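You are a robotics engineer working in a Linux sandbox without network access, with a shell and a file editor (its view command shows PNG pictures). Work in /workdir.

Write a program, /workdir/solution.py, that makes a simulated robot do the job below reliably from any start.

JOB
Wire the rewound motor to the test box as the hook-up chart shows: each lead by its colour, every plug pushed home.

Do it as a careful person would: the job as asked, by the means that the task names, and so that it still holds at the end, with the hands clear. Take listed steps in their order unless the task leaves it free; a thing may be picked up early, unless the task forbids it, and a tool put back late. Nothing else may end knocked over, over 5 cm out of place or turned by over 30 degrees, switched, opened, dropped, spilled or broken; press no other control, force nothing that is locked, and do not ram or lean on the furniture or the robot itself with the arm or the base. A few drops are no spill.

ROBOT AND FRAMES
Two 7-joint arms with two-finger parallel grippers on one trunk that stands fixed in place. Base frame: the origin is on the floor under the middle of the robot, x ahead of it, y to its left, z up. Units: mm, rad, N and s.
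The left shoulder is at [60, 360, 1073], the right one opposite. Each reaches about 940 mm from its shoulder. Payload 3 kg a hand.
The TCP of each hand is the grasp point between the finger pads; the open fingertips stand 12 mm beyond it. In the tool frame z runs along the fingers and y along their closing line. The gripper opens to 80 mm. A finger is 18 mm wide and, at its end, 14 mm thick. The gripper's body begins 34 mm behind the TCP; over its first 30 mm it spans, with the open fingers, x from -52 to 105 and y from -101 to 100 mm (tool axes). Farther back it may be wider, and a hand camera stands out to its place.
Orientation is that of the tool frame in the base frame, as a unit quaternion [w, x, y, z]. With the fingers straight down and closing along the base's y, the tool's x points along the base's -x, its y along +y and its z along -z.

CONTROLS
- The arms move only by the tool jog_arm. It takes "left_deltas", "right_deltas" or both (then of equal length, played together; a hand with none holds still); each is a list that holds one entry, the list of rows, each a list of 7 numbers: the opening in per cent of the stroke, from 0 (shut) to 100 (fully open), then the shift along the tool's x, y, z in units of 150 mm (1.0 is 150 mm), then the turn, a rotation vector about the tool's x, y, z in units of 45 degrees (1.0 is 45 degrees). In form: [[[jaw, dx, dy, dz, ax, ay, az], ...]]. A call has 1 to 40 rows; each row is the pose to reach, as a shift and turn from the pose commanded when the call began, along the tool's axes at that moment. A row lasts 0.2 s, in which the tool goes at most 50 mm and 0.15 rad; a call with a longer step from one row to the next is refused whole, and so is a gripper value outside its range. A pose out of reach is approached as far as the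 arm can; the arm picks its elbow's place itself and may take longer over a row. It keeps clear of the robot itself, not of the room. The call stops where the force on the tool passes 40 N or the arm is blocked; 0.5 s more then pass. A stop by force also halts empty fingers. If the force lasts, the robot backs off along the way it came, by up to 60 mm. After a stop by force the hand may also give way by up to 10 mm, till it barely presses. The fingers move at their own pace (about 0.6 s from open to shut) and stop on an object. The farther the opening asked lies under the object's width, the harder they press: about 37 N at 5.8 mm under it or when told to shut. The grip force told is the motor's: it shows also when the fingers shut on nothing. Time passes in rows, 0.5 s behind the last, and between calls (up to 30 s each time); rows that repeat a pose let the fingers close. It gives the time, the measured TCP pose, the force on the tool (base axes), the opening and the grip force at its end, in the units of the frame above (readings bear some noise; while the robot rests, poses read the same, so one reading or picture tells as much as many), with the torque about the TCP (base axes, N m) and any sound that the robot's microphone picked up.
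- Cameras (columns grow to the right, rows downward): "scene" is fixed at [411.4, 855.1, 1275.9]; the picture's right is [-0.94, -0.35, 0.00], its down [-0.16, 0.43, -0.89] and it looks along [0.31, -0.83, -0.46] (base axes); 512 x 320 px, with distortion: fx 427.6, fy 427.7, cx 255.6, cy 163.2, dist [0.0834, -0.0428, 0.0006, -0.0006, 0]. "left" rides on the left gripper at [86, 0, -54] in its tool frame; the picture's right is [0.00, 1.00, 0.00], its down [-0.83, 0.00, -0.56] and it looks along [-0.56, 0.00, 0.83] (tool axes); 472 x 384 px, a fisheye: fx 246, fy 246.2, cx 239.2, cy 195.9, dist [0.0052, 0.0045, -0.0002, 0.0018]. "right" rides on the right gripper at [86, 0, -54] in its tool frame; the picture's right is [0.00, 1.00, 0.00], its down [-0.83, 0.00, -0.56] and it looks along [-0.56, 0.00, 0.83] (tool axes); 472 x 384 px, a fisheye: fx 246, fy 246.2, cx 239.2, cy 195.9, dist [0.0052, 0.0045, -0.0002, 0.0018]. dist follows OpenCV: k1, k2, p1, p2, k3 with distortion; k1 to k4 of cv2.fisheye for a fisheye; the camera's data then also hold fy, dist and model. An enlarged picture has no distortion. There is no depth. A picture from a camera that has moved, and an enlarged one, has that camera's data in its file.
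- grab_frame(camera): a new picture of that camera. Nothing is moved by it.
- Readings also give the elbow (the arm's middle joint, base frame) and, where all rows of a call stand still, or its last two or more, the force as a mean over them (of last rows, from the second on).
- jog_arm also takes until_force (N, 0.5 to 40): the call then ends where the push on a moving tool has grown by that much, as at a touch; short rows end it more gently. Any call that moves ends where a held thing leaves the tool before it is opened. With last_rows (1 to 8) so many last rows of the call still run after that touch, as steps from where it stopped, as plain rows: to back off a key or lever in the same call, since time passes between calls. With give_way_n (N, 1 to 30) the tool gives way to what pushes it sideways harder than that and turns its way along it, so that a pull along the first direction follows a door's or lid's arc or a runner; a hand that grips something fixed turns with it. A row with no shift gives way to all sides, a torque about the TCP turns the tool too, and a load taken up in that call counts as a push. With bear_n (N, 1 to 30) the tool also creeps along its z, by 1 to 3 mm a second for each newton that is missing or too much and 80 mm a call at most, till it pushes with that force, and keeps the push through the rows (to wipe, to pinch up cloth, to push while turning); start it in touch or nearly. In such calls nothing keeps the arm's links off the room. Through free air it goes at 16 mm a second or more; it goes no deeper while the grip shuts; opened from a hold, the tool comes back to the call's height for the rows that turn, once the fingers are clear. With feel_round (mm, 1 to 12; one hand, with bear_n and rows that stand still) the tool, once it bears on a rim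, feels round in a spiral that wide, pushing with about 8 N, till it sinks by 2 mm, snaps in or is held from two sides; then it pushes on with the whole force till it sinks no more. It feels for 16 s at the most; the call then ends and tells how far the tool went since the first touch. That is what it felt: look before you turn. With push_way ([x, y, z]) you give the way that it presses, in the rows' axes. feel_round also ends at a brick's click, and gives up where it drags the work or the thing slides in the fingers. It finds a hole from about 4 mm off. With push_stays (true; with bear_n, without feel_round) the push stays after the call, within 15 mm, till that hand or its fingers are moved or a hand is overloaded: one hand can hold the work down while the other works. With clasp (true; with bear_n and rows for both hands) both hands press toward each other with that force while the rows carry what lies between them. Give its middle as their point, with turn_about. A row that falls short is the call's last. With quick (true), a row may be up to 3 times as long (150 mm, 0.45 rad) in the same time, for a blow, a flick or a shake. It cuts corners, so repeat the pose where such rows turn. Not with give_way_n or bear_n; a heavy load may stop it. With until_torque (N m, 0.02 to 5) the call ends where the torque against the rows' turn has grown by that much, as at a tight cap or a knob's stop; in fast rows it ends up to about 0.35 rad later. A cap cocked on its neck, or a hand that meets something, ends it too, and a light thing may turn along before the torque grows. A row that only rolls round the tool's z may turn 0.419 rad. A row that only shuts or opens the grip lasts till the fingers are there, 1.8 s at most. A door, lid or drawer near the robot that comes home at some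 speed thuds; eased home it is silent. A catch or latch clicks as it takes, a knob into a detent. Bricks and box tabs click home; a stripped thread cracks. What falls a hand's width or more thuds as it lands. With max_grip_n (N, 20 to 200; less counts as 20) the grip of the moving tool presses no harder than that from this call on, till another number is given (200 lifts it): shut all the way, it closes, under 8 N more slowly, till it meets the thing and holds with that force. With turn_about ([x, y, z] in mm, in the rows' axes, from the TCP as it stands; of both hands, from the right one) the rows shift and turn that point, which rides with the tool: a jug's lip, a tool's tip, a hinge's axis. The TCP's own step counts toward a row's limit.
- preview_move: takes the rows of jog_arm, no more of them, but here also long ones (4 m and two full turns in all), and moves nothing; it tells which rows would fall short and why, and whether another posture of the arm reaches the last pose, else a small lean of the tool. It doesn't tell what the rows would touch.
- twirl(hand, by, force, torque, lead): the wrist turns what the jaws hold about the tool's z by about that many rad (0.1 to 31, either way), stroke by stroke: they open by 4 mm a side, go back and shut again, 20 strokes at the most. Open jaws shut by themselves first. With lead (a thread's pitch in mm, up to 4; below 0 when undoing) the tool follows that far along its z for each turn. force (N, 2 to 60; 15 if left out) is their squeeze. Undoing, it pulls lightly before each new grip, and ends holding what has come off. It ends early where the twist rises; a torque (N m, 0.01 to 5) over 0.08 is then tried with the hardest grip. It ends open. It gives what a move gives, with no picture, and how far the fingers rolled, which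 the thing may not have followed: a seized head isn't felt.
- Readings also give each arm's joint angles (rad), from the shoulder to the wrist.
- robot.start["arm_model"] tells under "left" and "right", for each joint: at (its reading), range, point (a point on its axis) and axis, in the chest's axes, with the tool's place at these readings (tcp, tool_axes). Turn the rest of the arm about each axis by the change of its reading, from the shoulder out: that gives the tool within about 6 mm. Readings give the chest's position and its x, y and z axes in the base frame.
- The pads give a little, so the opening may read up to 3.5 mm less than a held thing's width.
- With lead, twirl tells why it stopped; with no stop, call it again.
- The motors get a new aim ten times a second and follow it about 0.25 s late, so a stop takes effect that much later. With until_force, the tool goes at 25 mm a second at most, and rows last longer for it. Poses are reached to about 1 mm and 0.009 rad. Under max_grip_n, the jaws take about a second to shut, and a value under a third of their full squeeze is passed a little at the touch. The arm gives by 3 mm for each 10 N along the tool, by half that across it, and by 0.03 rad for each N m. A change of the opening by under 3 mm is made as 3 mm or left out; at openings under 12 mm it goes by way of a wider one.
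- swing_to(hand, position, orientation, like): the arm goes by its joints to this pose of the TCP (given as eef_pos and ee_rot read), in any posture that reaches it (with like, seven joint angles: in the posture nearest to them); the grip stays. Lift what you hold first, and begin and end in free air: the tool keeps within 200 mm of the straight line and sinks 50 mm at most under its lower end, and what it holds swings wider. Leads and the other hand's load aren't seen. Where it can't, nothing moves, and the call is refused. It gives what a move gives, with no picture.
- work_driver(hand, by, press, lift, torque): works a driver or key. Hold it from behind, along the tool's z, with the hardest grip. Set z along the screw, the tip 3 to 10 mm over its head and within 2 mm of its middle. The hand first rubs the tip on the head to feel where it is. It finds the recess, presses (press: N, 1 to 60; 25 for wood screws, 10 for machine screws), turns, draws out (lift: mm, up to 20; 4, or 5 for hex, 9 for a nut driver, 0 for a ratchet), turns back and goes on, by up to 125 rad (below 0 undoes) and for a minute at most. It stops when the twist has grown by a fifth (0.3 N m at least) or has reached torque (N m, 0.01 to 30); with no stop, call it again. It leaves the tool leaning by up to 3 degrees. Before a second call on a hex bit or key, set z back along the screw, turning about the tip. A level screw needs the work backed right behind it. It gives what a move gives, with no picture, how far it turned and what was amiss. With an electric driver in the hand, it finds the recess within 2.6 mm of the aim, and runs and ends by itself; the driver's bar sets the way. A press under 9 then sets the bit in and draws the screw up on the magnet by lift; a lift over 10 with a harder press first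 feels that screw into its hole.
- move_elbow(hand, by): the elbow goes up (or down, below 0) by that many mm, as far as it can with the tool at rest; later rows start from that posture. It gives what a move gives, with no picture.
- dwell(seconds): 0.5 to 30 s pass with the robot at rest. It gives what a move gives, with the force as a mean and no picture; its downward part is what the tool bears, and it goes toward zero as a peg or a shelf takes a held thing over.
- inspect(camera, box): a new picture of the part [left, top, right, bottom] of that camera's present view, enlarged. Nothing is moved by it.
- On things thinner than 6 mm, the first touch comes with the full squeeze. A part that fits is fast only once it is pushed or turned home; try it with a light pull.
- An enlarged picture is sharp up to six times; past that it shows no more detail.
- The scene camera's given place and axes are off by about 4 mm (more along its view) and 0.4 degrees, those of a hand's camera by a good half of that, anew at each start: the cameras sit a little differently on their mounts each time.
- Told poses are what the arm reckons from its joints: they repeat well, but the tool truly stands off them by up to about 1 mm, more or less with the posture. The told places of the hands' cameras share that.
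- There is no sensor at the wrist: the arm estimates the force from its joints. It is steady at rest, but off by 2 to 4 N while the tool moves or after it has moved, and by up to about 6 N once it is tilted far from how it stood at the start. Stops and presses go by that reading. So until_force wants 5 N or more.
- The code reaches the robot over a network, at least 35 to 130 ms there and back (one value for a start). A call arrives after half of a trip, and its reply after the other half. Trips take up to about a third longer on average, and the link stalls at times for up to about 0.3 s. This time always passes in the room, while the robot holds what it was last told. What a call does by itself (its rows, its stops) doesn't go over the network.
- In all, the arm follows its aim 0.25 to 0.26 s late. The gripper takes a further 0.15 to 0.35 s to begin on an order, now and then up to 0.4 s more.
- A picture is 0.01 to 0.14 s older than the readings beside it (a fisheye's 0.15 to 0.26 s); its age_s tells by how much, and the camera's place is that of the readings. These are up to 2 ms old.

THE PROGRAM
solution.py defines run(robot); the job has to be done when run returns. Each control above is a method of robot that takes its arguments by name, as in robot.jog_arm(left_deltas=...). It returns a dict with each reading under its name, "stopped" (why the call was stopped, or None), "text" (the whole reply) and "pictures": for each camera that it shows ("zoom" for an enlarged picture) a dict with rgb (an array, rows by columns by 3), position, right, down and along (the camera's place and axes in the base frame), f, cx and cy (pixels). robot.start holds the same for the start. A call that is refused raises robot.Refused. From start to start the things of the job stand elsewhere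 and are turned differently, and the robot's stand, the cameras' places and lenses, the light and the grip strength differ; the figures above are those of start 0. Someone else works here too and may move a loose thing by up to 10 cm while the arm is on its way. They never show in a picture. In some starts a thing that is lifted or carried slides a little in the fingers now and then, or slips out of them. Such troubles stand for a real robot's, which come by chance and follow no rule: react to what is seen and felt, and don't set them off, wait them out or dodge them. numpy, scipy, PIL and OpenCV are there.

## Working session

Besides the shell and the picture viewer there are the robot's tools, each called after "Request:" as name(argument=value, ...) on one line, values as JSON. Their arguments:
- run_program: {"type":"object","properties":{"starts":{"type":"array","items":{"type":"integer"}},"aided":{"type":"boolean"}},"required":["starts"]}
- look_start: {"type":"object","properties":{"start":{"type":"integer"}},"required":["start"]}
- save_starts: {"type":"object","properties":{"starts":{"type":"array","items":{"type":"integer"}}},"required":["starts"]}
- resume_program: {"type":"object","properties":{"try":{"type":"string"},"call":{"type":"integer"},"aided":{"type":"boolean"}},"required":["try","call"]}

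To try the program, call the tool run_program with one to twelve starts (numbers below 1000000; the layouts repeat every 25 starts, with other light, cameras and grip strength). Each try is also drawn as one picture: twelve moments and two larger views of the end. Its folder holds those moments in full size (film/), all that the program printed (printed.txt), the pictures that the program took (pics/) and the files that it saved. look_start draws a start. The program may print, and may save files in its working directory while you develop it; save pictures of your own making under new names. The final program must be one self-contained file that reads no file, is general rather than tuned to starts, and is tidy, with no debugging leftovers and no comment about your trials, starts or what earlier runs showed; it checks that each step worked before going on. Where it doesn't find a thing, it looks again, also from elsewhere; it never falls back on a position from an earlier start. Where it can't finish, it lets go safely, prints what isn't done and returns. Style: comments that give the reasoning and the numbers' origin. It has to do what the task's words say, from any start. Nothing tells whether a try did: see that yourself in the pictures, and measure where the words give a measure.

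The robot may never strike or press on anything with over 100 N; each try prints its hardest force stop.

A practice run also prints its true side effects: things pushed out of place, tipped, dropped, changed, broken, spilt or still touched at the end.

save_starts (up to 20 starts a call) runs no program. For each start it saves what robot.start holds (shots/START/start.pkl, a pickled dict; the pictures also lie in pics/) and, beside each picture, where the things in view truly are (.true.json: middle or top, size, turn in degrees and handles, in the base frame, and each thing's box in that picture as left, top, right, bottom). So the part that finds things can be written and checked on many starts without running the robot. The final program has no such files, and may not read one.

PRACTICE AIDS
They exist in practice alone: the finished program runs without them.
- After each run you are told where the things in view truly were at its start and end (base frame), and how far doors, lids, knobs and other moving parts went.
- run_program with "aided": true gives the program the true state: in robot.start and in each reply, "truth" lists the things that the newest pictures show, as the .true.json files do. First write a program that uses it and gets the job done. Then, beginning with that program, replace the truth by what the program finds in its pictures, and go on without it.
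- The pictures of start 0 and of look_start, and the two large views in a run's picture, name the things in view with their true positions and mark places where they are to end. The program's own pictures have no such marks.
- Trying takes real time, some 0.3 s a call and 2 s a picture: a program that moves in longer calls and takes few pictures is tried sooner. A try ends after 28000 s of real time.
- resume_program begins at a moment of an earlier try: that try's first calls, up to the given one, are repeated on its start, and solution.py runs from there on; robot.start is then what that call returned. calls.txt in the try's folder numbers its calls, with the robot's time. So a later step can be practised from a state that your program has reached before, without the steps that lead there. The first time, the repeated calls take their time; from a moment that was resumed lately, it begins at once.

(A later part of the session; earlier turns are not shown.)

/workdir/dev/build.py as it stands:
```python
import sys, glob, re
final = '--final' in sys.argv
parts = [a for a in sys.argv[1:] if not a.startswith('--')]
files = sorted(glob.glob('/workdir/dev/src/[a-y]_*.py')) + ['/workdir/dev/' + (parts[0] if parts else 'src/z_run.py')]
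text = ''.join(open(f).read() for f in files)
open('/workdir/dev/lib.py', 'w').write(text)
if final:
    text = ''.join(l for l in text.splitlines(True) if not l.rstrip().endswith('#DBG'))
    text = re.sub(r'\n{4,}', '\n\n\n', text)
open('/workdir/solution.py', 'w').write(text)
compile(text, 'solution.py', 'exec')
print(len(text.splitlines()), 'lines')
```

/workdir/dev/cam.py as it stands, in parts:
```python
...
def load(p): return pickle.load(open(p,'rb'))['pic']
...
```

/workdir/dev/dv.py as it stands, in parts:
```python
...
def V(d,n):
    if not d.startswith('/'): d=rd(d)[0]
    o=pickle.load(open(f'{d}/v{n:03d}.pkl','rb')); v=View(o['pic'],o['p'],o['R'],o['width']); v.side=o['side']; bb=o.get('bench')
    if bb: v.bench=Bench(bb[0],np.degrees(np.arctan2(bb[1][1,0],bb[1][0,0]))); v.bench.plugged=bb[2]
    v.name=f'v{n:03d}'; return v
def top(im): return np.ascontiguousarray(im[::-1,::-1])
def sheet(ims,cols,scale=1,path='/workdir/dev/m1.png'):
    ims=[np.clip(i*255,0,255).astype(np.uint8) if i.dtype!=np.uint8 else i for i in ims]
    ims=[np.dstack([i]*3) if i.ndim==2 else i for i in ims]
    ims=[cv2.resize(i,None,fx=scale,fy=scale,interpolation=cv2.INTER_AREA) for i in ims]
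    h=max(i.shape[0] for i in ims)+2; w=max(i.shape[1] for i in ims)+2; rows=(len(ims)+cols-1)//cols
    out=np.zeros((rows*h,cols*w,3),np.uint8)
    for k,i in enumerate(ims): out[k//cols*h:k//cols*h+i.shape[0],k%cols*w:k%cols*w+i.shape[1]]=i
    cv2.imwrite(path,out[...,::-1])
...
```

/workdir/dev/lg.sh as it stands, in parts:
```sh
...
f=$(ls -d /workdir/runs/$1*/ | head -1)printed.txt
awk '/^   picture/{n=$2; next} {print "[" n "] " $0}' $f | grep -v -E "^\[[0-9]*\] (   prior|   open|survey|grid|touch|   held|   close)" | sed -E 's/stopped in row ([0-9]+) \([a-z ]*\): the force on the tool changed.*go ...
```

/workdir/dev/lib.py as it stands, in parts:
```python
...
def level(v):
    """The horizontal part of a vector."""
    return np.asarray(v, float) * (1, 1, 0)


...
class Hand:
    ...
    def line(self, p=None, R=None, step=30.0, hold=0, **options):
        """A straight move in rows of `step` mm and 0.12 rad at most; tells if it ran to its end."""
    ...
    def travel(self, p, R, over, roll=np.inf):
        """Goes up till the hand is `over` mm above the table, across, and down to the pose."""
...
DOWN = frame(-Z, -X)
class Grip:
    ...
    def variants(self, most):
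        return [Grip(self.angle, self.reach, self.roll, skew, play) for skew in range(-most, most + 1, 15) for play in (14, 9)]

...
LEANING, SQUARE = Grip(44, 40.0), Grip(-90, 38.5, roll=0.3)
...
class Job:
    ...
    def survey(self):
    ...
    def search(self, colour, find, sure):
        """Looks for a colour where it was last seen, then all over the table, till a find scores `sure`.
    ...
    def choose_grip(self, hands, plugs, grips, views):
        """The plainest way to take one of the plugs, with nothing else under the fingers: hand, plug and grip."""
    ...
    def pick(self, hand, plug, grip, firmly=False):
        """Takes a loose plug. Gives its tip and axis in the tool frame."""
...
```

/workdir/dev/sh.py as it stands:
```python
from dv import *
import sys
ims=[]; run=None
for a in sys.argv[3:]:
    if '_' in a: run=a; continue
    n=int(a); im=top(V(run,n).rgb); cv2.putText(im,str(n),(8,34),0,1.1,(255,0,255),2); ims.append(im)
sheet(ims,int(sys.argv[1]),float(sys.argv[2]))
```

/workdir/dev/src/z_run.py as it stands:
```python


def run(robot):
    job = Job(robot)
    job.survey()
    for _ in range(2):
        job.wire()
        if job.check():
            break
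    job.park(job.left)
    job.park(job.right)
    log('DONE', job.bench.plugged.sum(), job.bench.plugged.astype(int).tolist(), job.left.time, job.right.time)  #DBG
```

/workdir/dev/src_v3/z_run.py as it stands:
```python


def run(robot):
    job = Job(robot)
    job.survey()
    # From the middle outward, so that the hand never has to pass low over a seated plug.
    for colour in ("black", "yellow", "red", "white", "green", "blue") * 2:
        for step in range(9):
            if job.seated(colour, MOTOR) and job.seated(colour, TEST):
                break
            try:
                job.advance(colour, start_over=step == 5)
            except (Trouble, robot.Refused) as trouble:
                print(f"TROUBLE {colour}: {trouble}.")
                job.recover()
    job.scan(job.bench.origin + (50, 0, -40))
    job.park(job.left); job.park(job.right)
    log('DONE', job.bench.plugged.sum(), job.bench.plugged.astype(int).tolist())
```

```bash
cd /workdir/dev; cat > lg2.sh <<'E'
#!/bin/bash
# events only: lg2.sh run_dir_prefix [from] [to]
f=$(ls -d /workdir/runs/$1*/ | head -1)printed.txt
python3 - $f <<'P' | cut -c1-${W:-150} | sed -n "${2:-1},${3:-400}p"
import sys,re
n=0; out=[]; miss=0; press=0; socks=[]; lastpress=''
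for l in open(sys.argv[1]):
    l=re.sub(r' +',' ',l.strip()).replace('[ ','[').replace(' ]',']'); l=re.sub(r' dip -?0 ',' ',l)
    w=l.split(' ')[0]
    if w=='picture': n=int(l.split()[1]); continue
    if w in('prior','survey','grid','touch','held','close','trailed','gripped','steepen') or l.startswith('heard: snap'): continue
    if w=='stopped':
        if 'changed by as much' in l: continue
        l=re.sub(r'stopped in row.*hand\): ','',l)
    if w=='socket': socks.append(l.split()[-1]); continue
    if w=='hole': hole=l; continue
    if w=='miss': miss+=1; continue
    if w=='poke': continue
    if w=='press': press+=1; lastpress=l.split()[1]; continue
    if w=='DATA':
        l=f"IN {l.split()[1]} clear {','.join(socks)} misses {miss} press {lastpress} err {l[l.index('touch')+6:]} reach {hole.split()[-1]}"; miss=press=0; socks=[]
    if w=='search': l=re.sub(r'^search (\w+) \[.*?\] ',r's ',l); l=re.sub(r'<\w+ ','<',l); l=re.sub(r'\.\d*( |\])(?=[-\d ]|$)',r'\1',l)
    if w in('pick','rest','ready','move'): l=re.sub(r'(\d)\.\d*( |\])',r'\1\2',l)
    if w=='With' and (miss or socks): l+=f' (misses {miss}, clear {socks})'; miss=0; socks=[]
    if w=='=====': print(); print(f'[{n}]',l[6:],end=' | ')
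    elif w in('With','check','DONE','stopped','heard:','swing','lay','Traceback'): print(f'\n    [{n}] !',l,end=' ')
    elif w in('IN',): print(f'\n    [{n}]',l,end='')
    else: print(l,end=' | ')
print()
P
E
chmod +x lg2.sh; W=230 ./lg2.sh 028_start50;  W=230 ./lg2.sh 028_start53
```

```text
[6] black 1 False | s [<[666 -314 724] yaw 87 s 0.85>, <[710 -316 724] yaw 85 s 0.75>] | pick right <black [666 -314 724] yaw 87 s 0.85> <grip 44 skew 0 open 26> | rest <black [709 -233 724] yaw -105 s 1.00> low 14.0 | IN right cl
[15] black 0 False | s [<[711 -255 724] yaw -132 s 0.83>] | ready right (<black [711 -255 724] yaw -132 s 0.83>, <grip -90 skew 0 open 26>) | 
[17] yellow 1 False | s [<[656 229 724] yaw -99 s 0.91>, <[698 223 731] yaw -98 s 0.88>] | pick left <yellow [698 223 731] yaw -98 s 0.88> <grip 44 skew 0 open 26> | rest <yellow [709 132 724] yaw 105 s 1.00> low 14.0 | IN left cl
[26] yellow 0 False | s [<[760 136 724] yaw 122 s 0.77>, <[833 31 724] yaw 121 s 0.67>, <[789 94 724] yaw -55 s 0.67>] | ready left (<yellow [760 136 724] yaw 122 s 0.77>, <grip -90 skew 0 open 26>) | 
[28] yellow 0 True | s [<[756 136 733] yaw 124 dip 2 s 0.80>, <[826 40 724] yaw 122 s 0.67>] | pick left <yellow [756 136 733] yaw 124 dip 2 s 0.80> <grip -90 skew 0 open 26> | IN left clear 0.77 misses 0 press 20 err [-0.29 -0.44
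[37] black 0 True | s [<[711 -256 724] yaw -132 s 0.84>] | pick right <black [711 -256 724] yaw -132 s 0.84> <grip -90 skew 0 open 26> | IN right clear 0.7 misses 0 press 22 err [0.04 -0.21 -15.42] reach 36.7 | 
[46] red 1 False | s [<[562 158 724] yaw -109 s 0.95>, <[604 144 724] yaw -108 s 0.94>] | pick left <red [562 158 724] yaw -109 s 0.95> <grip 44 skew 0 open 26> | rest <red [692 207 724] yaw 110 s 1.00> low 14.0 | IN left clear 0.
[55] red 0 False | s [<[696 162 724] yaw 131 s 0.94>] | ready left (<red [696 162 724] yaw 131 s 0.94>, <grip -90 skew 0 open 26>) | 
[57] white 1 False | s [<[769 -255 724] yaw 72 s 0.96>, <[811 -269 724] yaw 71 s 0.95>] | pick right <white [769 -255 724] yaw 72 s 0.96> <grip 44 skew 0 open 26> | rest <white [692 -307 724] yaw -110 s 1.00> low 14.0 | IN right c
[66] white 0 False | s [<[699 -263 724] yaw -129 s 0.97>] | ready right (<white [699 -263 724] yaw -129 s 0.97>, <grip -90 skew 0 open 26>) | 
[68] green 1 False | s [<[795 168 724] yaw -81 s 0.96>, <[839 175 724] yaw -80 s 0.93>] | pick left <green [795 168 724] yaw -81 s 0.96> <grip 44 skew 0 open 26> | rest <green [692 247 724] yaw 110 s 1.00> low 14.0 | IN left clear
[77] green 0 False | s [<[704 176 724] yaw 128 s 0.95>] | ready left (<green [704 176 724] yaw 128 s 0.95>, <grip -90 skew 0 open 26>) | 
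[79] blue 1 False | s [<[576 -305 724] yaw 95 s 0.74>, <[620 -302 724] yaw 93 s 0.71>] | s [<[577 -305 724] yaw 96 s 0.98>, <[620 -302 724] yaw 94 s 0.97>] | pick right <blue [620 -302 724] yaw 94 s 0.97> <grip 44 skew 0 open 26> 
[90] blue 0 False | s [<[731 -310 724] yaw -123 s 0.91>] | ready right (<blue [731 -310 724] yaw -123 s 0.91>, <grip -90 skew 0 open 26>) | 
[92] blue 0 True | s [<[731 -309 724] yaw -123 s 0.93>] | pick right <blue [731 -309 724] yaw -123 s 0.93> <grip -90 skew 0 open 26> | IN right clear 0.69 misses 0 press 20 err [-0.9 0.01 -15.99] reach 37.7 | 
[101] green 0 True | s [<[704 176 724] yaw 128 s 0.94>] | pick left <green [704 176 724] yaw 128 s 0.94> <grip -90 skew 0 open 26> | 
    [105] ! With the green lead, something lies under the fingers beside the green plug; looking again. 
[105] green 0 True | s [<[704 176 724] yaw 128 s 0.94>] | pick left <green [704 176 724] yaw 128 s 0.94> <grip -90 skew 15 open 31> | 
    [109] ! With the green lead, something lies under the fingers beside the green plug; looking again. 
[109] green 0 True | s [<[704 177 724] yaw 128 s 0.94>] | move to <green [659 231 724] yaw 120 s 1.00> | pick left <green [704 177 724] yaw 128 s 0.94> <grip 65 skew 0 open 26> | 
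    [113] ! With the green lead, something lies under the fingers beside the green plug; looking again. 
[113] green 0 True | s [<[704 176 724] yaw 128 s 0.94>] | 
    [115] ! lay again green 
    [115] ! heard: pop rest <green [659 231 724] yaw 120 s 1.00> low 14.0 | IN left clear 0.74 misses 0 press 20 err [0.69 0.3 -15.52] reach 42.3 | 
[120] green 0 True | s [<[656 212 724] yaw 134 s 0.96>] | pick left <green [656 212 724] yaw 134 s 0.96> <grip -90 skew 0 open 26> | IN left clear 0.71 misses 0 press 22 err [-0.45 -0.05 -14.45] reach 37.5 | 
[129] white 0 True | s [<[699 -263 724] yaw -129 s 0.97>] | pick right <white [699 -263 724] yaw -129 s 0.97> <grip -90 skew 0 open 26> | IN right clear 0.68 misses 0 press 18 err [-0.14 -0.28 -16.08] reach 38.0 | 
[138] red 0 True | s [<[696 160 724] yaw 130 s 0.95>] | pick left <red [696 160 724] yaw 130 s 0.95> <grip -90 skew 0 open 26> | IN left clear 0.71 misses 0 press 18 err [-0.08 -0.61 -14.74] reach 38.2 | 
    [149] ! check [0.28 0.22 0.26 0.42 0.22 0.27 0.22 0.14 0.22 0.15 0.16 0.34] [0, 0] 
    [149] ! DONE 12 [[1, 1, 1, 1, 1, 1], [1, 1, 1, 1, 1, 1]] 1277.4 1278.2 

[6] black 1 False | s [<[676 -203 724] yaw 99 s 0.81>, <[719 -196 724] yaw 97 s 0.71>] | pick right <black [676 -203 724] yaw 99 s 0.81> <grip 44 skew 0 open 26> | rest <black [686 -174 724] yaw -110 s 1.00> low 14.0 | 
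    [15] ! stopped right [752.9 16.8 790.] the force on the tool passed its limit at 40 N (the readings are from after the stop); the commanded pose is now the measured one [5. 2.7 -3.5] IN right clear 0.65 misses 0 press 20 err [
[15] black 0 False | s [<[670 -203 724] yaw -131 s 0.81>] | ready right (<black [670 -203 724] yaw -131 s 0.81>, <grip -90 skew 0 open 26>) | 
[17] yellow 1 False | s [<[683 244 724] yaw -103 s 0.94>, <[726 238 724] yaw -105 s 0.89>, <[761 351 724] yaw 75 s 0.67>] | pick left <yellow [683 244 724] yaw -103 s 0.94> <grip 44 skew 0 open 26> | rest <yellow [686 180 724] yaw
[26] yellow 0 False | s [<[761 212 724] yaw 46 s 0.75>] | ready left (<yellow [761 212 724] yaw 46 s 0.75>, <grip -90 skew -15 open 31>) | 
[28] yellow 0 True | s [<[761 211 724] yaw 47 s 0.76>] | pick left <yellow [761 211 724] yaw 47 s 0.76> <grip -90 skew -30 open 38> | 
    [33] ! With the yellow lead, something lies under the fingers beside the yellow plug; looking again. 
[33] yellow 0 True | s [<[762 212 724] yaw 47 s 0.78>] | pick left <yellow [762 212 724] yaw 47 s 0.78> <grip -90 skew -30 open 38> | 
    [38] ! With the yellow lead, something lies under the fingers beside the yellow plug; looking again. 
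[38] yellow 0 True | s [<[762 210 724] yaw 47 s 0.75>] | move to <yellow [686 180 724] yaw 110 s 1.00> | pick left <yellow [762 210 724] yaw 47 s 0.75> <grip -90 skew 0 open 26> | 
    [42] ! With the yellow lead, the fingers did not close on the yellow lead alone; looking again. 
[42] yellow 0 True | s [<[764 213 724] yaw 46 s 0.78>] | 
    [44] ! lay again yellow 
    [44] ! heard: pop rest <yellow [722 189 724] yaw 100 s 1.00> low 14.0 | IN left clear 0.76 misses 0 press 20 err [-0.5 0.33 -15.86] reach 40.6 | 
[49] yellow 0 True | s [<[742 249 738] yaw 72 dip -2 s 0.77>] | move to <yellow [686 180 724] yaw 110 s 1.00> | pick left <yellow [742 249 738] yaw 72 dip -2 s 0.77> <grip -115 skew 0 open 26> | 
[53] yellow 0 True | s [<[692 190 734] yaw 100 s 0.85>] | pick left <yellow [692 190 734] yaw 100 s 0.85> <grip -90 skew 30 open 38> | 
    [71] ! With the yellow lead, the pin did not meet the box; looking again. (misses 18, clear ['0.61', '0.57', '0.52']) 
[71] yellow 0 True | s [<[681 186 724] yaw 166 s 0.87>] | pick left <yellow [681 186 724] yaw 166 s 0.87> <grip -90 skew 0 open 26> | IN left clear 0.6 misses 0 press 18 err [1.45 -0.15 -14.41] reach 34.4 | 
[80] black 0 True | s [<[671 -203 724] yaw -131 s 0.79>] | pick right <black [671 -203 724] yaw -131 s 0.79> <grip -90 skew 0 open 26> | IN right clear 0.61 misses 0 press 22 err [-0.98 -0.07 -16.42] reach 39.3 | 
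[89] red 1 False | s [<[577 254 724] yaw -113 s 0.96>, <[617 236 724] yaw -112 s 0.94>] | pick left <red [577 254 724] yaw -113 s 0.96> <grip 44 skew 0 open 26> | rest <red [686 260 724] yaw 110 s 1.00> low 14.0 | IN left clear 0.
[98] red 0 False | s [<[685 214 724] yaw 131 s 0.95>] | ready left (<red [685 214 724] yaw 131 s 0.95>, <grip -90 skew 0 open 26>) | 
[100] white 1 False | s [<[786 -248 724] yaw 102 s 0.97>, <[829 -238 724] yaw 101 s 0.94>] | pick right <white [786 -248 724] yaw 102 s 0.97> <grip 44 skew -15 open 31> | rest <white [686 -254 724] yaw -110 s 1.00> low 14.0 | IN r
[109] white 0 False | s [<[689 -212 724] yaw -129 s 0.97>] | ready right (<white [689 -212 724] yaw -129 s 0.97>, <grip -90 skew 0 open 26>) | 
[111] green 1 False | s [<[690 143 724] yaw 93 s 0.98>] | move to <green [583 233 724] yaw -90 s 1.00> | pick left <green [690 143 724] yaw 93 s 0.98> <grip -115 skew -15 open 26> | 
[115] green 1 False | s [<[604 217 724] yaw -37 s 0.71>] | s [<[605 217 724] yaw -40 s 0.91>, <[704 109 737] yaw -40 dip 32 s 0.81>] | pick right <green [605 217 724] yaw -40 s 0.91> <grip 44 skew 15 open 31> | rest <green [669 -8
    [124] ! stopped right [734. 78.9 803.9] the force on the tool passed its limit at 49 N (the readings are from after the stop); the commanded pose is now the measured one [-4.3 -7.2 0.6] 
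    [124] ! With the green lead, the hand was stopped on its way to the socket; looking again. 
    [124] ! stopped right [653.3 133.7 837.2] stopped (right hand): the force on the tool passed its limit at 52 N (the readings are from after the stop); the commanded pose is now the measured one [8.4 -13.1 -1.7] 
[124] green 1 False | s [] | s [] | s [] | s [] | s [<[703 147 724] yaw 24 s 0.84>] | move to <green [763 263 724] yaw -90 s 1.00> | pick left <green [703 147 724] yaw 24 s 0.84> <grip -90 skew -15 open 31> | 
[136] green 1 False | s [<[700 191 734] yaw -58 dip 15 s 0.82>, <[759 287 724] yaw 121 s 0.67>] | pick left <green [700 191 734] yaw -58 dip 15 s 0.82> <grip 44 skew 0 open 26> | rest <green [686 300 724] yaw 110 s 1.00> low 14.0 
[150] green 0 False | s [<[703 188 724] yaw 24 s 0.84>] | ready left (<green [703 188 724] yaw 24 s 0.84>, <grip -90 skew -15 open 31>) | 
[152] blue 1 False | s [<[588 -213 724] yaw 92 s 0.93>, <[632 -212 724] yaw 91 s 0.93>] | pick right <blue [588 -213 724] yaw 92 s 0.93> <grip 44 skew 0 open 26> | rest <blue [686 -294 724] yaw -110 s 1.00> low 14.0 | IN right cle
[161] blue 0 False | s [<[700 -223 724] yaw -127 s 0.93>] | ready right (<blue [700 -223 724] yaw -127 s 0.93>, <grip -90 skew -15 open 31>) | 
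[163] blue 0 True | s [<[700 -224 724] yaw -127 s 0.92>] | pick right <blue [700 -224 724] yaw -127 s 0.92> <grip -90 skew -15 open 31> | 
    [167] ! With the blue lead, something lies under the fingers beside the blue plug; looking again. 
[167] blue 0 True | s [<[700 -224 724] yaw -127 s 0.92>] | pick right <blue [700 -224 724] yaw -127 s 0.92> <grip -90 skew 0 open 26> | 
    [171] ! With the blue lead, something lies under the fingers beside the blue plug; looking again. 
[171] blue 0 True | s [<[701 -224 724] yaw -127 s 0.92>] | move to <blue [653 -278 724] yaw -120 s 1.00> | pick right <blue [701 -224 724] yaw -127 s 0.92> <grip 65 skew 15 open 31> | 
    [175] ! With the blue lead, something lies under the fingers beside the blue plug; looking again. 
[175] blue 0 True | s [<[700 -224 724] yaw -128 s 0.92>] | 
    [177] ! lay again blue 
    [177] ! heard: pop rest <blue [653 -278 724] yaw -120 s 1.00> low 14.0 | IN right clear 0.7 misses 0 press 18 err [-0.32 0.02 -13.37] reach 34.2 | 
[182] blue 0 True | s [<[665 -246 724] yaw -129 s 0.92>] | pick right <blue [665 -246 724] yaw -129 s 0.92> <grip -90 skew 0 open 26> | IN right clear 0.64 misses 0 press 20 err [-0.43 -0.27 -14.8] reach 39.0 | 
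[191] green 0 True | s [<[703 188 724] yaw 21 s 0.81>] | pick left <green [703 188 724] yaw 21 s 0.81> <grip -90 skew -15 open 31> | 
    [195] ! With the green lead, something lies under the fingers beside the green plug; looking again. 
[195] green 0 True | s [<[703 188 724] yaw 21 s 0.81>] | pick left <green [703 188 724] yaw 21 s 0.81> <grip -90 skew -15 open 31> | 
    [200] ! With the green lead, something lies under the fingers beside the green plug; looking again. 
[200] green 0 True | s [<[703 188 724] yaw 21 s 0.82>] | move to <green [653 284 724] yaw 120 s 1.00> | pick left <green [703 188 724] yaw 21 s 0.82> <grip -65 skew 0 open 26> | 
[205] green 0 True | s [<[672 252 724] yaw 111 s 0.74>] | pick left <green [672 252 724] yaw 111 s 0.74> <grip -90 skew 15 open 31> | 
    [214] ! With the green lead, the pin did not meet the box; looking again. (misses 0, clear ['0.63']) 
[214] green 0 True | s [<[670 247 724] yaw 103 s 0.69>] | s [<[670 248 724] yaw 102 s 0.70>] | s [] | s [] | pick left <green [670 248 724] yaw 102 s 0.70> <grip -90 skew 15 open 31> | 
    [223] ! With the green lead, the green plug is not where it was seen; looking again. 
[223] green 0 True | s [<[671 247 724] yaw 104 s 0.68>] | s [<[670 248 724] yaw 102 s 0.70>, <[769 90 769] yaw -61 dip 27 s 0.68>] | s [] | s [] | pick left <green [670 248 724] yaw 102 s 0.70> <grip -90 skew 30 open 38> | IN left
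[239] white 0 True | s [<[690 -207 724] yaw -128 s 0.96>] | pick right <white [690 -207 724] yaw -128 s 0.96> <grip -90 skew 0 open 26> | IN right clear 0.62 misses 0 press 18 err [-0.23 0.03 -15.65] reach 39.4 | 
[248] red 0 True | s [<[686 160 724] yaw 161 s 0.94>] | pick left <red [686 160 724] yaw 161 s 0.94> <grip -90 skew 15 open 31> | 
    [252] ! With the red lead, something lies under the fingers beside the red plug; looking again. 
[252] red 0 True | s [<[686 161 724] yaw 161 s 0.94>] | pick left <red [686 161 724] yaw 161 s 0.94> <grip -90 skew 30 open 38> | IN left clear 0.6 misses 0 press 22 err [-0.73 0.15 -15.76] reach 38.6 | 
    [263] ! check [0.25 0.29 0.3 0.33 0.4 0.34 0.59 0.15 0.62 0.1 0.1 0.22] [0, 0] 
    [263] ! DONE 12 [[1, 1, 1, 1, 1, 1], [1, 1, 1, 1, 1, 1]] 2067.1 2067.8 
```

```bash
cd /workdir/dev; python3 sh.py 4 0.55 028_start50 102 104 105 113 028_start53 29 33 164 167 192 195 249 252; grep -A12 -E "picture (104|112) " ../runs/028_start50/printed.txt | grep -E "stopped|close|gripped" | sed -E 's/stopped in row.*got//' | cut -c1-140;  grep -A5 -E "picture (167|171|175|195|33) " ../runs/028_start53/printed.txt | grep -E "stopped|close|gripped" | sed -E 's/stopped in row.*got//' | cut -c1-140
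```

```text
   close <green [701.9 176.7 724.9] yaw 128 dip -0 s 0.93>
   close <green [701.5 177.4 724.9] yaw 128 dip -0 s 0.84>
   stopped left [706.  171.2 744.8]  [0.1 0.7 0.6]
   stopped left [706.1 171.2 744.8]  [-0.4 -0.1  0.7]
   close <green [704.4 176.  724.9] yaw 128 dip -0 s 0.94>
   close <green [704.9 175.4 724.9] yaw 128 dip -0 s 0.94>
   stopped left [706.6 173.2 747.7]  [0.4 0.8 0.5]
   stopped left [706.4 173.1 747.7]  [0.2 2.2 1.6]
   close <yellow [761.8 211.7 724.9] yaw 45 dip -0 s 0.84>
   stopped left [757.5 205.9 743.8]  [-0.5 -0.3  1.1]
   stopped left [757.5 205.8 743.8]  [0.7 0.3 0.8]
   close <blue [ 704.7 -228.2  724.9] yaw -126 dip -0 s 0.88>
   stopped right [ 708.6 -222.2  744.8]  [0.1 1.5 1.7]
   stopped right [ 708.4 -222.2  744.8]  [1.9 0.4 1.6]
   close <blue [ 705.2 -227.7  724.9] yaw -127 dip -0 s 0.84>
   stopped right [ 710.3 -222.4  744.7]  [ 1.  -0.2  0.8]
   stopped right [ 710.1 -222.3  744.7]  [-0.1 -0.2 -0.1]
   close <blue [ 701.  -226.5  724.9] yaw -127 dip -0 s 0.94>
   stopped right [ 703.1 -225.5  747.4]  [ 1.1 -1.5  1.4]
   stopped right [ 703.2 -225.2  747.4]  [ 0.6 -0.4  1. ]
   close <green [704.3 188.7 724.9] yaw 25 dip -0 s 0.77>
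   stopped left [698.4 186.  744.3]  [ 1.   1.  -0.9]
   stopped left [698.1 185.7 744.3]  [ 1.1  1.  -0.6]
```

View /workdir/dev/m1.png

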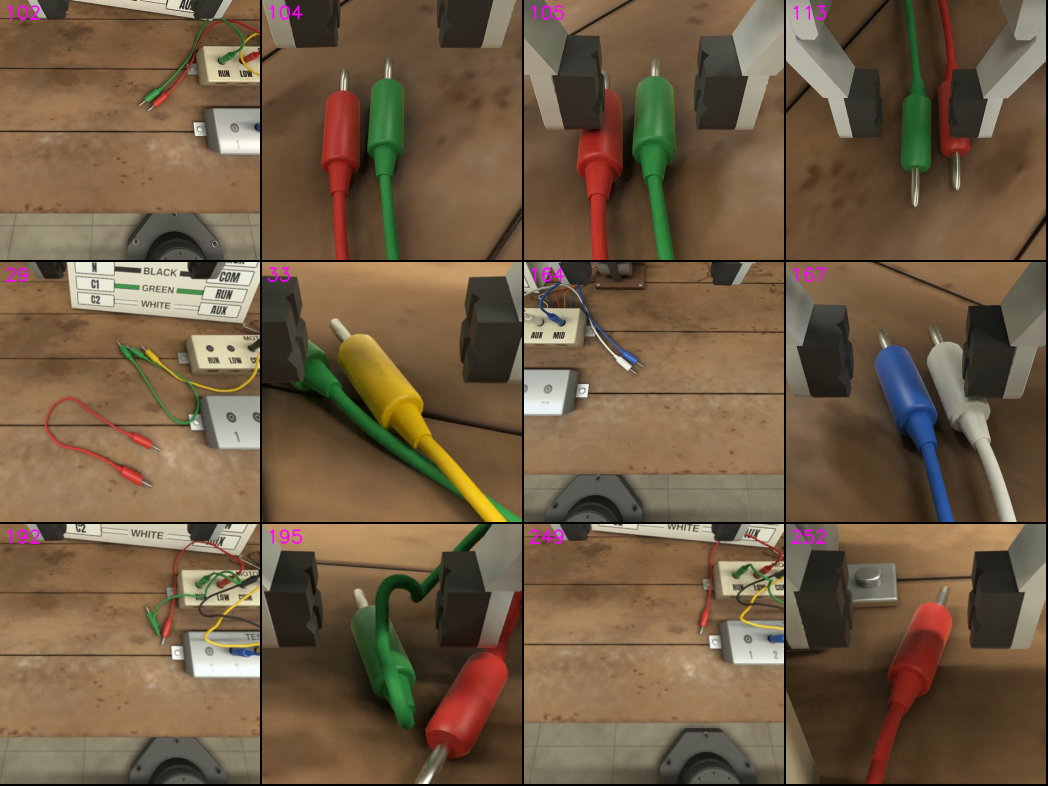

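```bash
cd /workdir/dev; cat > e7.py <<'E'
from dv import *
import sys
for run,groups in (('028_start50',((11,15),(22,26),(51,55),(62,66),(73,77),(86,90),(116,120))),):
    for a,b in groups:
        print(a,[ (V(run,n).p).round(0).tolist() for n in range(a,b+1)])
E
python3 e7.py; grep -B2 -A22 -E "picture 72 " ../runs/028_start50/printed.txt | cut -c1-150 | tail -20; python3 sh.py 4 0.55 028_start50 16 27 56 67 78 91 121 149
```

```text
11 [[726.0, -33.0, 812.0], [721.0, -40.0, 812.0], [711.0, -32.0, 811.0], [753.0, -34.0, 812.0], [754.0, -37.0, 800.0]]
22 [[733.0, -68.0, 815.0], [725.0, -72.0, 816.0], [721.0, -60.0, 816.0], [756.0, -68.0, 815.0], [750.0, -72.0, 803.0]]
51 [[726.0, 13.0, 811.0], [718.0, 10.0, 812.0], [715.0, 24.0, 811.0], [757.0, 13.0, 812.0], [751.0, 9.0, 802.0]]
62 [[727.0, -113.0, 813.0], [723.0, -121.0, 813.0], [713.0, -113.0, 813.0], [752.0, -115.0, 813.0], [754.0, -118.0, 800.0]]
73 [[726.0, 54.0, 811.0], [717.0, 51.0, 812.0], [715.0, 64.0, 811.0], [756.0, 51.0, 813.0], [751.0, 48.0, 802.0]]
86 [[727.0, -154.0, 813.0], [722.0, -162.0, 813.0], [712.0, -154.0, 813.0], [752.0, -154.0, 812.0], [754.0, -158.0, 800.0]]
116 [[727.0, 51.0, 812.0], [718.0, 49.0, 812.0], [715.0, 61.0, 812.0], [756.0, 52.0, 813.0], [750.0, 49.0, 801.0]]
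   prior [20.49  0.   36.31] [0.69 0.   0.72]
   rest <green [692.4 247.2 724.9] yaw 110 dip -0 s 1.00> low 14.0
   trailed [-0.43  1.16 -2.07] [ 0.48  0.87  0.03  1.83  0.43 -0.35 -0.3 ]
   picture 73 left t 626.9
   picture 74 left t 629.5
   picture 75 left t 631.5
   held [-0.38  0.97  2.32 -0.08 -0.32 -0.  ] q 5.08 tip [21.86  0.8  34.46]
   picture 76 left t 634.5
   socket [4.73 0.41 3.16] clear 0.64
   stopped left [750.7  47.8 802.3] stopped in row 13 (left hand): the force on the tool changed by as much as was asked; the commanded pose now lies 
   picture 77 left t 638.8
   held [ 1.11 -0.75  0.1   0.1   0.16 -0.01] q 4.87 tip [22.73  0.13 35.15]
   hole touch [-2.76  0.02 -0.87] tip moved [ 0.17  0.65 -1.11] tilt [ 0. -0. -1.] reach 43.4
   poke 0 0 [ 0.08 -0.04 -4.26] [-1.75  0.77  3.7 ]
   steepen 10.91
   press 14 0 [  0.08   0.46 -10.18] [-2.37  2.57 11.8 ] 10.7
   press 18 0 [  0.35   0.46 -11.26] [-3.91  2.14 14.5 ] 10.7
    heard: snap
   press 20 1 [  1.92   0.42 -15.68] [-1.81  0.65 13.7 ] 10.7
   DATA left 1 sized [ -0.84   0.45 -16.55] touch [  1.92   0.42 -15.68]
```

View /workdir/dev/m1.png

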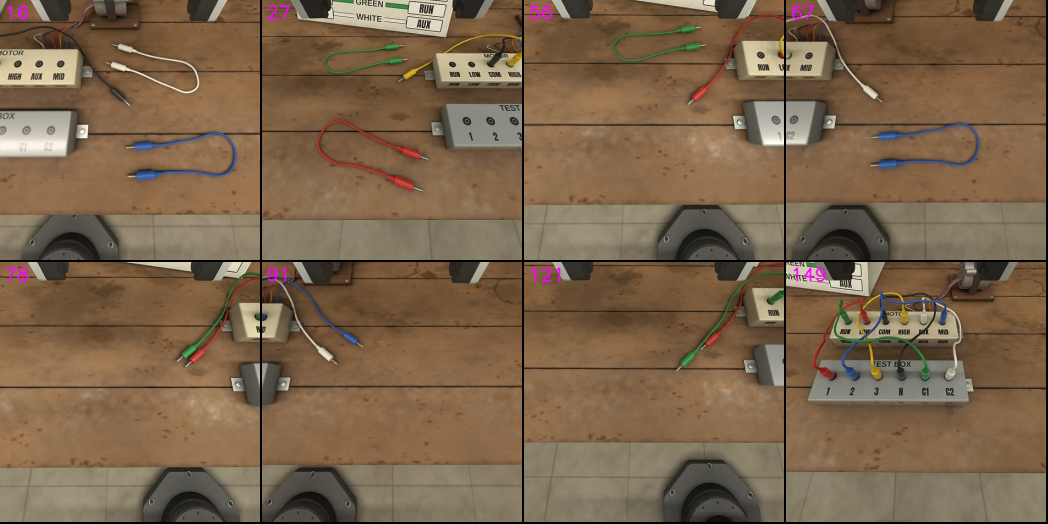

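```bash
cd /workdir/dev; python3 - <<'E'
from dv import *
a=top(V('028_start53',18).rgb)[40:330,60:400]; b=top(V('028_start53',19).rgb)[40:330,60:400]
sheet([a,b],2,1.5)
E
cp m1.png m2.png; python3 sh.py 4 0.55 028_start53 50 54 57 58 59 60 61 62 112 118 122 123
```

```text
(no output)
```

View /workdir/dev/m2.png

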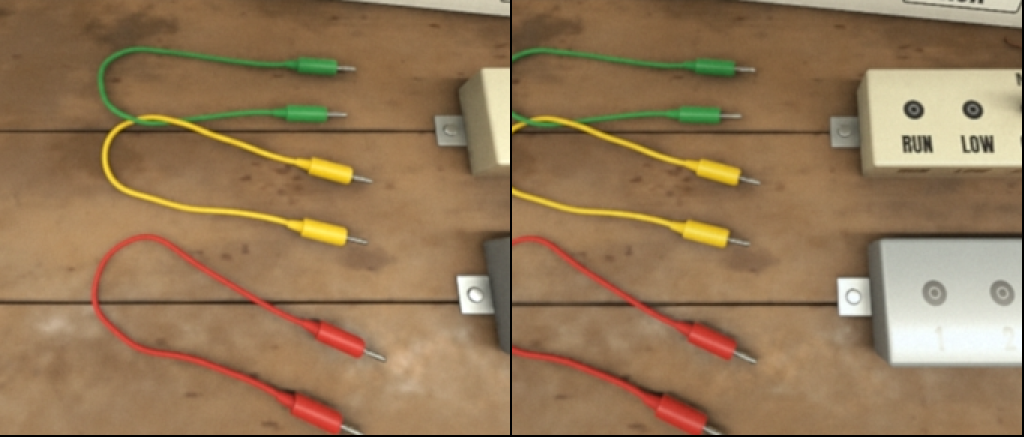

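View /workdir/dev/m1.png

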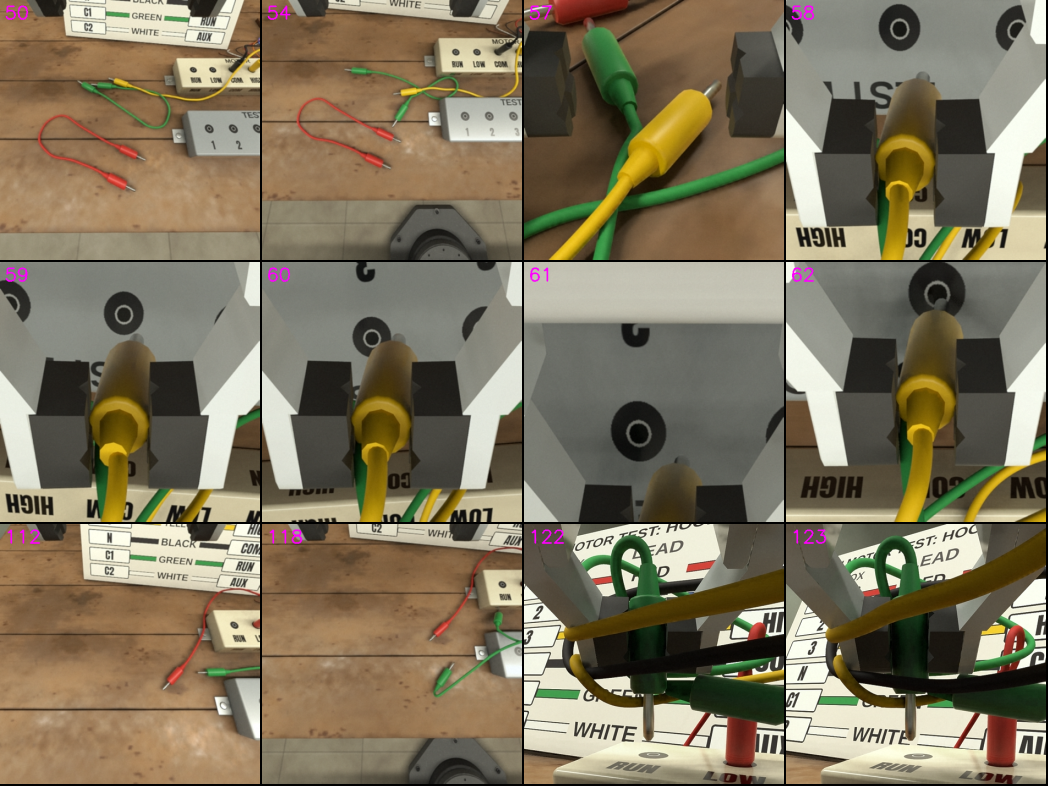

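```bash
cd /workdir/dev; ls ../shots; python3 - <<'E'
from dv import *
import json
for L in range(12):
    seen={}
    for f in glob.glob(f'/workdir/shots/{L}/pics/*.true.json'):
        for t in json.load(open(f))['things']:
            if t['name'].endswith('lead'): seen[t['name'].split()[0]]=[round(c) for c in t['centre']]
    print(L,seen)
a=top(V('028_start53',18).rgb)[95:150,115:200]
sheet([cv2.resize(a,None,fx=6,fy=6,interpolation=cv2.INTER_CUBIC)],1,1)
E
```

```text
0
1
10
11
2
3
4
5
6
7
8
9
0 {'red': [614, 246, 722], 'blue': [604, -404, 723], 'yellow': [691, 324, 722], 'black': [679, -416, 723], 'green': [799, 270, 722], 'white': [757, -358, 723]}
1 {'red': [592, 137, 722], 'blue': [665, -480, 723], 'yellow': [758, 171, 722], 'black': [749, -466, 723], 'green': [869, 185, 722], 'white': [814, -511, 723]}
2 {'red': [636, 353, 723], 'blue': [582, -267, 723], 'yellow': [663, 367, 723], 'black': [673, -356, 723], 'green': [895, 218, 722], 'white': [774, -343, 723]}
3 {'red': [635, 335, 722], 'blue': [616, -315, 723], 'yellow': [729, 335, 724], 'black': [715, -303, 723], 'green': [795, 345, 724], 'white': [831, -344, 723]}
4 {'red': [677, 349, 724], 'blue': [595, -289, 722], 'yellow': [703, 346, 724], 'black': [740, -337, 723], 'green': [822, 326, 722], 'white': [812, -381, 723]}
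5 {'red': [608, 188, 722], 'blue': [563, -463, 723], 'yellow': [726, 227, 722], 'black': [711, -428, 723], 'green': [801, 191, 722], 'white': [799, -447, 723]}
6 {'red': [610, 346, 723], 'blue': [555, -312, 723], 'yellow': [672, 328, 724], 'black': [685, -331, 724], 'green': [782, 302, 722], 'white': [753, -288, 723]}
7 {'red': [536, 359, 722], 'blue': [574, -314, 723], 'yellow': [742, 279, 722], 'black': [675, -348, 723], 'green': [892, 244, 722], 'white': [794, -359, 723]}
8 {'red': [606, 185, 722], 'blue': [632, -421, 723], 'yellow': [782, 229, 724], 'black': [715, -442, 723], 'green': [858, 241, 724], 'white': [876, -460, 723]}
9 {'red': [693, 185, 722], 'blue': [666, -407, 723], 'yellow': [759, 246, 724], 'black': [749, -403, 723], 'green': [827, 213, 722], 'white': [825, -411, 723]}
10 {'red': [536, 134, 722], 'blue': [599, -460, 723], 'yellow': [744, 129, 722], 'black': [650, -487, 724], 'green': [816, 220, 723], 'white': [750, -496, 723]}
11 {'red': [658, 232, 723], 'blue': [608, -467, 723], 'yellow': [735, 208, 722], 'black': [731, -425, 723], 'green': [752, 281, 724], 'white': [876, -411, 723]}
```

View /workdir/dev/m1.png

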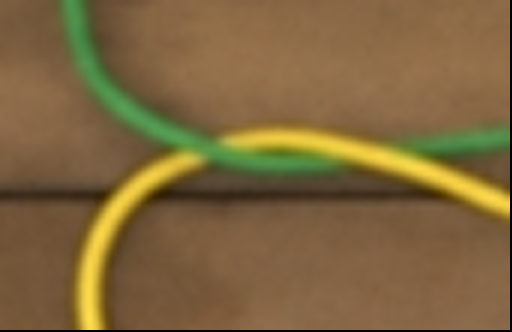

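```bash
cd /workdir/dev; cat > t14.py <<'E'


def snap(robot, name):
    r = robot.inspect(camera="scene", box=[60, 20, 380, 320])
    cv2.imwrite(f"s_{name}.png", r["pictures"]["zoom"]["rgb"][..., ::-1])


def run(robot):
    job = Job(robot)
    job.survey()
    views, plugs = job.search("yellow", find_plugs, 0.74)
    hand, plug, grip = job.choose_grip([job.left], plugs, LEANING.variants(30), views)
    job.pick(hand, plug, grip)
    t = job.bench.table
    for k, h in enumerate((100, 180, 260, 320, 380, 440, 500)):
        hand.line(level(hand.aim) + (t + h) * Z, step=5)
        snap(robot, k)
    hand.travel(level(hand.aim) + (t + 500) * Z, DOWN, 400)
    snap(robot, 7)
E
python3 build.py t14.py
```

```text
1449 lines
```

Request:
run_program(starts=[3,8])

```text
start 3: the program ran to its end; ended at 89 s after 58 calls; force stops 0; side effects: test yellow lead a is still touched; picture: runs/029_start3/film.png
truly, at the start (base frame, mm): red test lead middle [635.0, 335.0, 722.0]; red plug middle [575.0, 248.0, 726.0], turned -17.0 degrees; red plug middle [616.0, 231.0, 726.0], turned 145.0 degrees; blue test lead middle [616.0, -315.0, 723.0]; blue plug middle [591.0, -212.0, 726.0], turned 171.0 degrees; blue plug middle [635.0, -211.0, 726.0], turned 114.0 degrees; yellow test lead middle [729.0, 335.0, 724.0]; yellow plug middle [682.0, 239.0, 726.0], turned 164.0 degrees; yellow plug middle [725.0, 232.0, 726.0], turned 164.0 degrees; black test lead middle [715.0, -303.0, 723.0]; black plug middle [679.0, -204.0, 726.0], turned 178.0 degrees; black plug middle [722.0, -197.0, 726.0], turned 17.0 degrees; green test lead middle [795.0, 345.0, 724.0]; green plug middle [770.0, 247.0, 726.0], turned -2.0 degrees; green plug middle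 [809.0, 238.0, 726.0], turned -4.0 degrees; white test lead middle [831.0, -344.0, 723.0]
truly, at the end (base frame, mm): red test lead middle [635.0, 335.0, 722.0]; red plug middle [575.0, 248.0, 726.0], turned -17.0 degrees; red plug middle [616.0, 231.0, 726.0], turned 127.0 degrees; blue test lead middle [616.0, -315.0, 723.0]; blue plug middle [591.0, -212.0, 726.0], turned 171.0 degrees; blue plug middle [635.0, -211.0, 726.0], turned 114.0 degrees; yellow test lead middle [733.0, 259.0, 1094.0]; yellow plug middle [682.0, 250.0, 1204.0], turned 174.0 degrees; yellow plug middle [732.0, 256.0, 911.0], turned 0.0 degrees; black test lead middle [715.0, -303.0, 723.0]; black plug middle [679.0, -204.0, 726.0], turned 178.0 degrees; black plug middle [722.0, -197.0, 726.0], turned 17.0 degrees; green test lead middle [723.0, 317.0, 723.0]; green plug middle [757.0, 220.0, 726.0], turned 34.0 degrees; green plug middle [801.0, 240.0, 726.0], turned 36.0 degrees; white test lead middle [831.0, -344.0, 723.0]
   picture 1 right t 2.7
grid 0.96 0.95 1.0 0.16
   stopped right [622.7   0.9 772.7] stopped in row 5 (right hand): the force on the tool changed by as much as was asked; the commanded pose now lies on the row's line, as far along as the tool got [ 0.1  0.  -0.2]
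touch 759.1 seen [644.82   0.45 760.81]
   picture 2 left t 19.1
   picture 3 left t 21.7
   picture 4 left t 23.3
survey black []
survey white []
survey red [<red [573.7 251.9 725.1] yaw -113 dip -0 s 0.97>, <red [614.7 235.2 725.1] yaw -112 dip -0 s 0.97>]
survey green [<green [769.3 252.3 725.1] yaw -92 dip -0 s 0.93>, <green [809.3 242.8 725.1] yaw -94 dip -0 s 0.93>]
survey blue []
survey yellow [<yellow [681.9 243.1 725.1] yaw -103 dip -0 s 0.93>, <yellow [723.5 237.4 735.6] yaw -105 dip 0 s 0.88>]
   picture 5 right t 37.7
   picture 6 right t 39.3
survey black [<black [ 677.6 -205.3  725.1] yaw 99 dip -0 s 0.87>, <black [ 721.2 -199.   725.1] yaw 97 dip -0 s 0.86>]
survey white [<white [ 787.9 -250.   725.1] yaw 102 dip -0 s 0.93>, <white [ 831.2 -240.6  725.1] yaw 101 dip -0 s 0.91>]
survey blue [<blue [ 588.9 -214.7  725.1] yaw 93 dip -0 s 0.98>, <blue [ 633.2 -213.1  725.1] yaw 92 dip -0 s 0.97>]
   picture 7 left t 51.4
   picture 8 left t 53.0
search yellow [702.74 240.25 730.34] [<yellow [681.8 243.  725.1] yaw -103 dip -0 s 0.92>, <yellow [723.8 236.4 731.3] yaw -105 dip 0 s 0.86>, <yellow [760.3 349.5 725.1] yaw 75 dip -0 s 0.67>]
   pick left <yellow [681.8 243.  725.1] yaw -103 dip -0 s 0.92> <grip 44 skew 0 open 26>
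   picture 9 left t 57.1
   close <yellow [683.7 243.4 725.1] yaw -103 dip -0 s 0.98>
   picture 10 left t 58.3
   close <yellow [682.7 243.3 725.1] yaw -104 dip -0 s 0.98>
   gripped 11.2 z -0.16 [-0.05  0.94  0.05  1.59  0.87  1.06  0.71]
   prior [19.91 -0.   35.14] [ 0.69 -0.    0.72]

start 8: the program ran to its end; ended at 86 s after 54 calls; force stops 0; side effects: test yellow lead a is still touched; picture: runs/029_start8/film.png
truly, at the start (base frame, mm): red test lead middle [606.0, 185.0, 722.0]; red plug middle [607.0, 79.0, 726.0], turned 18.0 degrees; red plug middle [650.0, 89.0, 726.0], turned 180.0 degrees; blue test lead middle [632.0, -421.0, 723.0]; blue plug middle [634.0, -315.0, 726.0], turned 156.0 degrees; blue plug middle [677.0, -326.0, 726.0], turned 100.0 degrees; yellow test lead middle [782.0, 229.0, 724.0]; yellow plug middle [709.0, 153.0, 726.0], turned 147.0 degrees; yellow plug middle [746.0, 130.0, 726.0], turned 148.0 degrees; black test lead middle [715.0, -442.0, 723.0]; black plug middle [728.0, -338.0, 726.0], turned 151.0 degrees; black plug middle [769.0, -352.0, 726.0], turned -9.0 degrees; green test lead middle [858.0, 241.0, 724.0]; green plug middle [854.0, 137.0, 726.0], turned 10.0 degrees; green plug middle [898.0, 142.0, 726.0], turned 10.0 degrees; white test lead middle [876.0, -460.0, 723.0]
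truly, at the end (base frame, mm): red test lead middle [606.0, 185.0, 722.0]; red plug middle [607.0, 79.0, 726.0], turned 18.0 degrees; red plug middle [650.0, 89.0, 726.0], turned 180.0 degrees; blue test lead middle [632.0, -421.0, 723.0]; blue plug middle [634.0, -315.0, 726.0], turned 156.0 degrees; blue plug middle [677.0, -326.0, 726.0], turned 100.0 degrees; yellow test lead middle [771.0, 146.0, 1094.0]; yellow plug middle [708.0, 162.0, 1202.0], turned 168.0 degrees; yellow plug middle [782.0, 107.0, 915.0], turned -11.0 degrees; black test lead middle [715.0, -442.0, 723.0]; black plug middle [728.0, -338.0, 726.0], turned 151.0 degrees; black plug middle [769.0, -352.0, 726.0], turned -9.0 degrees; green test lead middle [778.0, 206.0, 722.0]; green plug middle [820.0, 115.0, 726.0], turned -177.0 degrees; green plug middle [875.0, 146.0, 726.0], turned -136.0 degrees; white test lead middle [876.0, -460.0, 723.0]
   picture 1 right t 4.1
grid 0.95 0.92 1.01 0.42
   stopped right [ 675.  -100.9  772.1] stopped in row 6 (right hand): the force on the tool changed by as much as was asked; the commanded pose now lies on the row's line, as far along as the tool got [-0.1 -0.5 -0.7]
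touch 758.5 seen [ 696.67 -100.69  761.81]
   picture 2 left t 20.1
   picture 3 left t 23.9
   picture 4 left t 26.2
survey white []
survey black []
survey green [<green [858.3 140.  724.5] yaw -80 dip -0 s 0.89>, <green [902.1 145.4 724.5] yaw -77 dip -0 s 0.87>]
survey blue []
survey yellow [<yellow [715.  155.6 724.5] yaw -122 dip -0 s 0.92>, <yellow [752.5 133.2 724.5] yaw -121 dip -0 s 0.87>]
survey red [<red [611.1  82.1 724.5] yaw -78 dip -0 s 1.00>, <red [653.6  91.5 724.5] yaw -77 dip -0 s 0.99>]
   picture 5 right t 37.8
   picture 6 right t 39.3
survey blue [<blue [ 634.3 -318.   724.5] yaw 77 dip -0 s 0.97>, <blue [ 677.7 -328.   724.5] yaw 75 dip -0 s 0.95>]
survey white [<white [ 820.2 -374.2  731.5] yaw 109 dip 0 s 0.90>, <white [ 859.6 -359.3  734. ] yaw 108 dip -0 s 0.88>]
survey black [<black [ 728.4 -340.2  724.5] yaw 71 dip -0 s 0.75>]
   picture 7 left t 46.8
   picture 8 left t 48.3
search yellow [733.79 144.39 724.5 ] [<yellow [715.5 156.  724.5] yaw -122 dip -0 s 0.88>, <yellow [752.6 133.  724.5] yaw -121 dip -0 s 0.84>]
   pick left <yellow [715.5 156.  724.5] yaw -122 dip -0 s 0.88> <grip 44 skew 0 open 26>
   picture 9 left t 52.4
   close <yellow [712.  156.1 724.5] yaw -122 dip -0 s 0.98>
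   picture 10 left t 53.7
   close <yellow [710.5 155.8 724.5] yaw -122 dip -0 s 0.99>
   gripped 11.3 z 0.04 [0.07 1.17 0.06 1.13 0.68 1.32 0.78]
   prior [21.59 -0.   37.09] [0.69 0.   0.72]
```

```bash
cd /workdir/dev; python3 build.py; python3 - <<'E'
from dv import *
ims=[cv2.imread(f'/workdir/runs/029_start{s}/s_{k}.png')[...,::-1] for s in (3,8) for k in range(1,7)]
print(ims[0].shape)
sheet(ims,4,0.55)
E
```

```text
1442 lines
(320, 512, 3)
```

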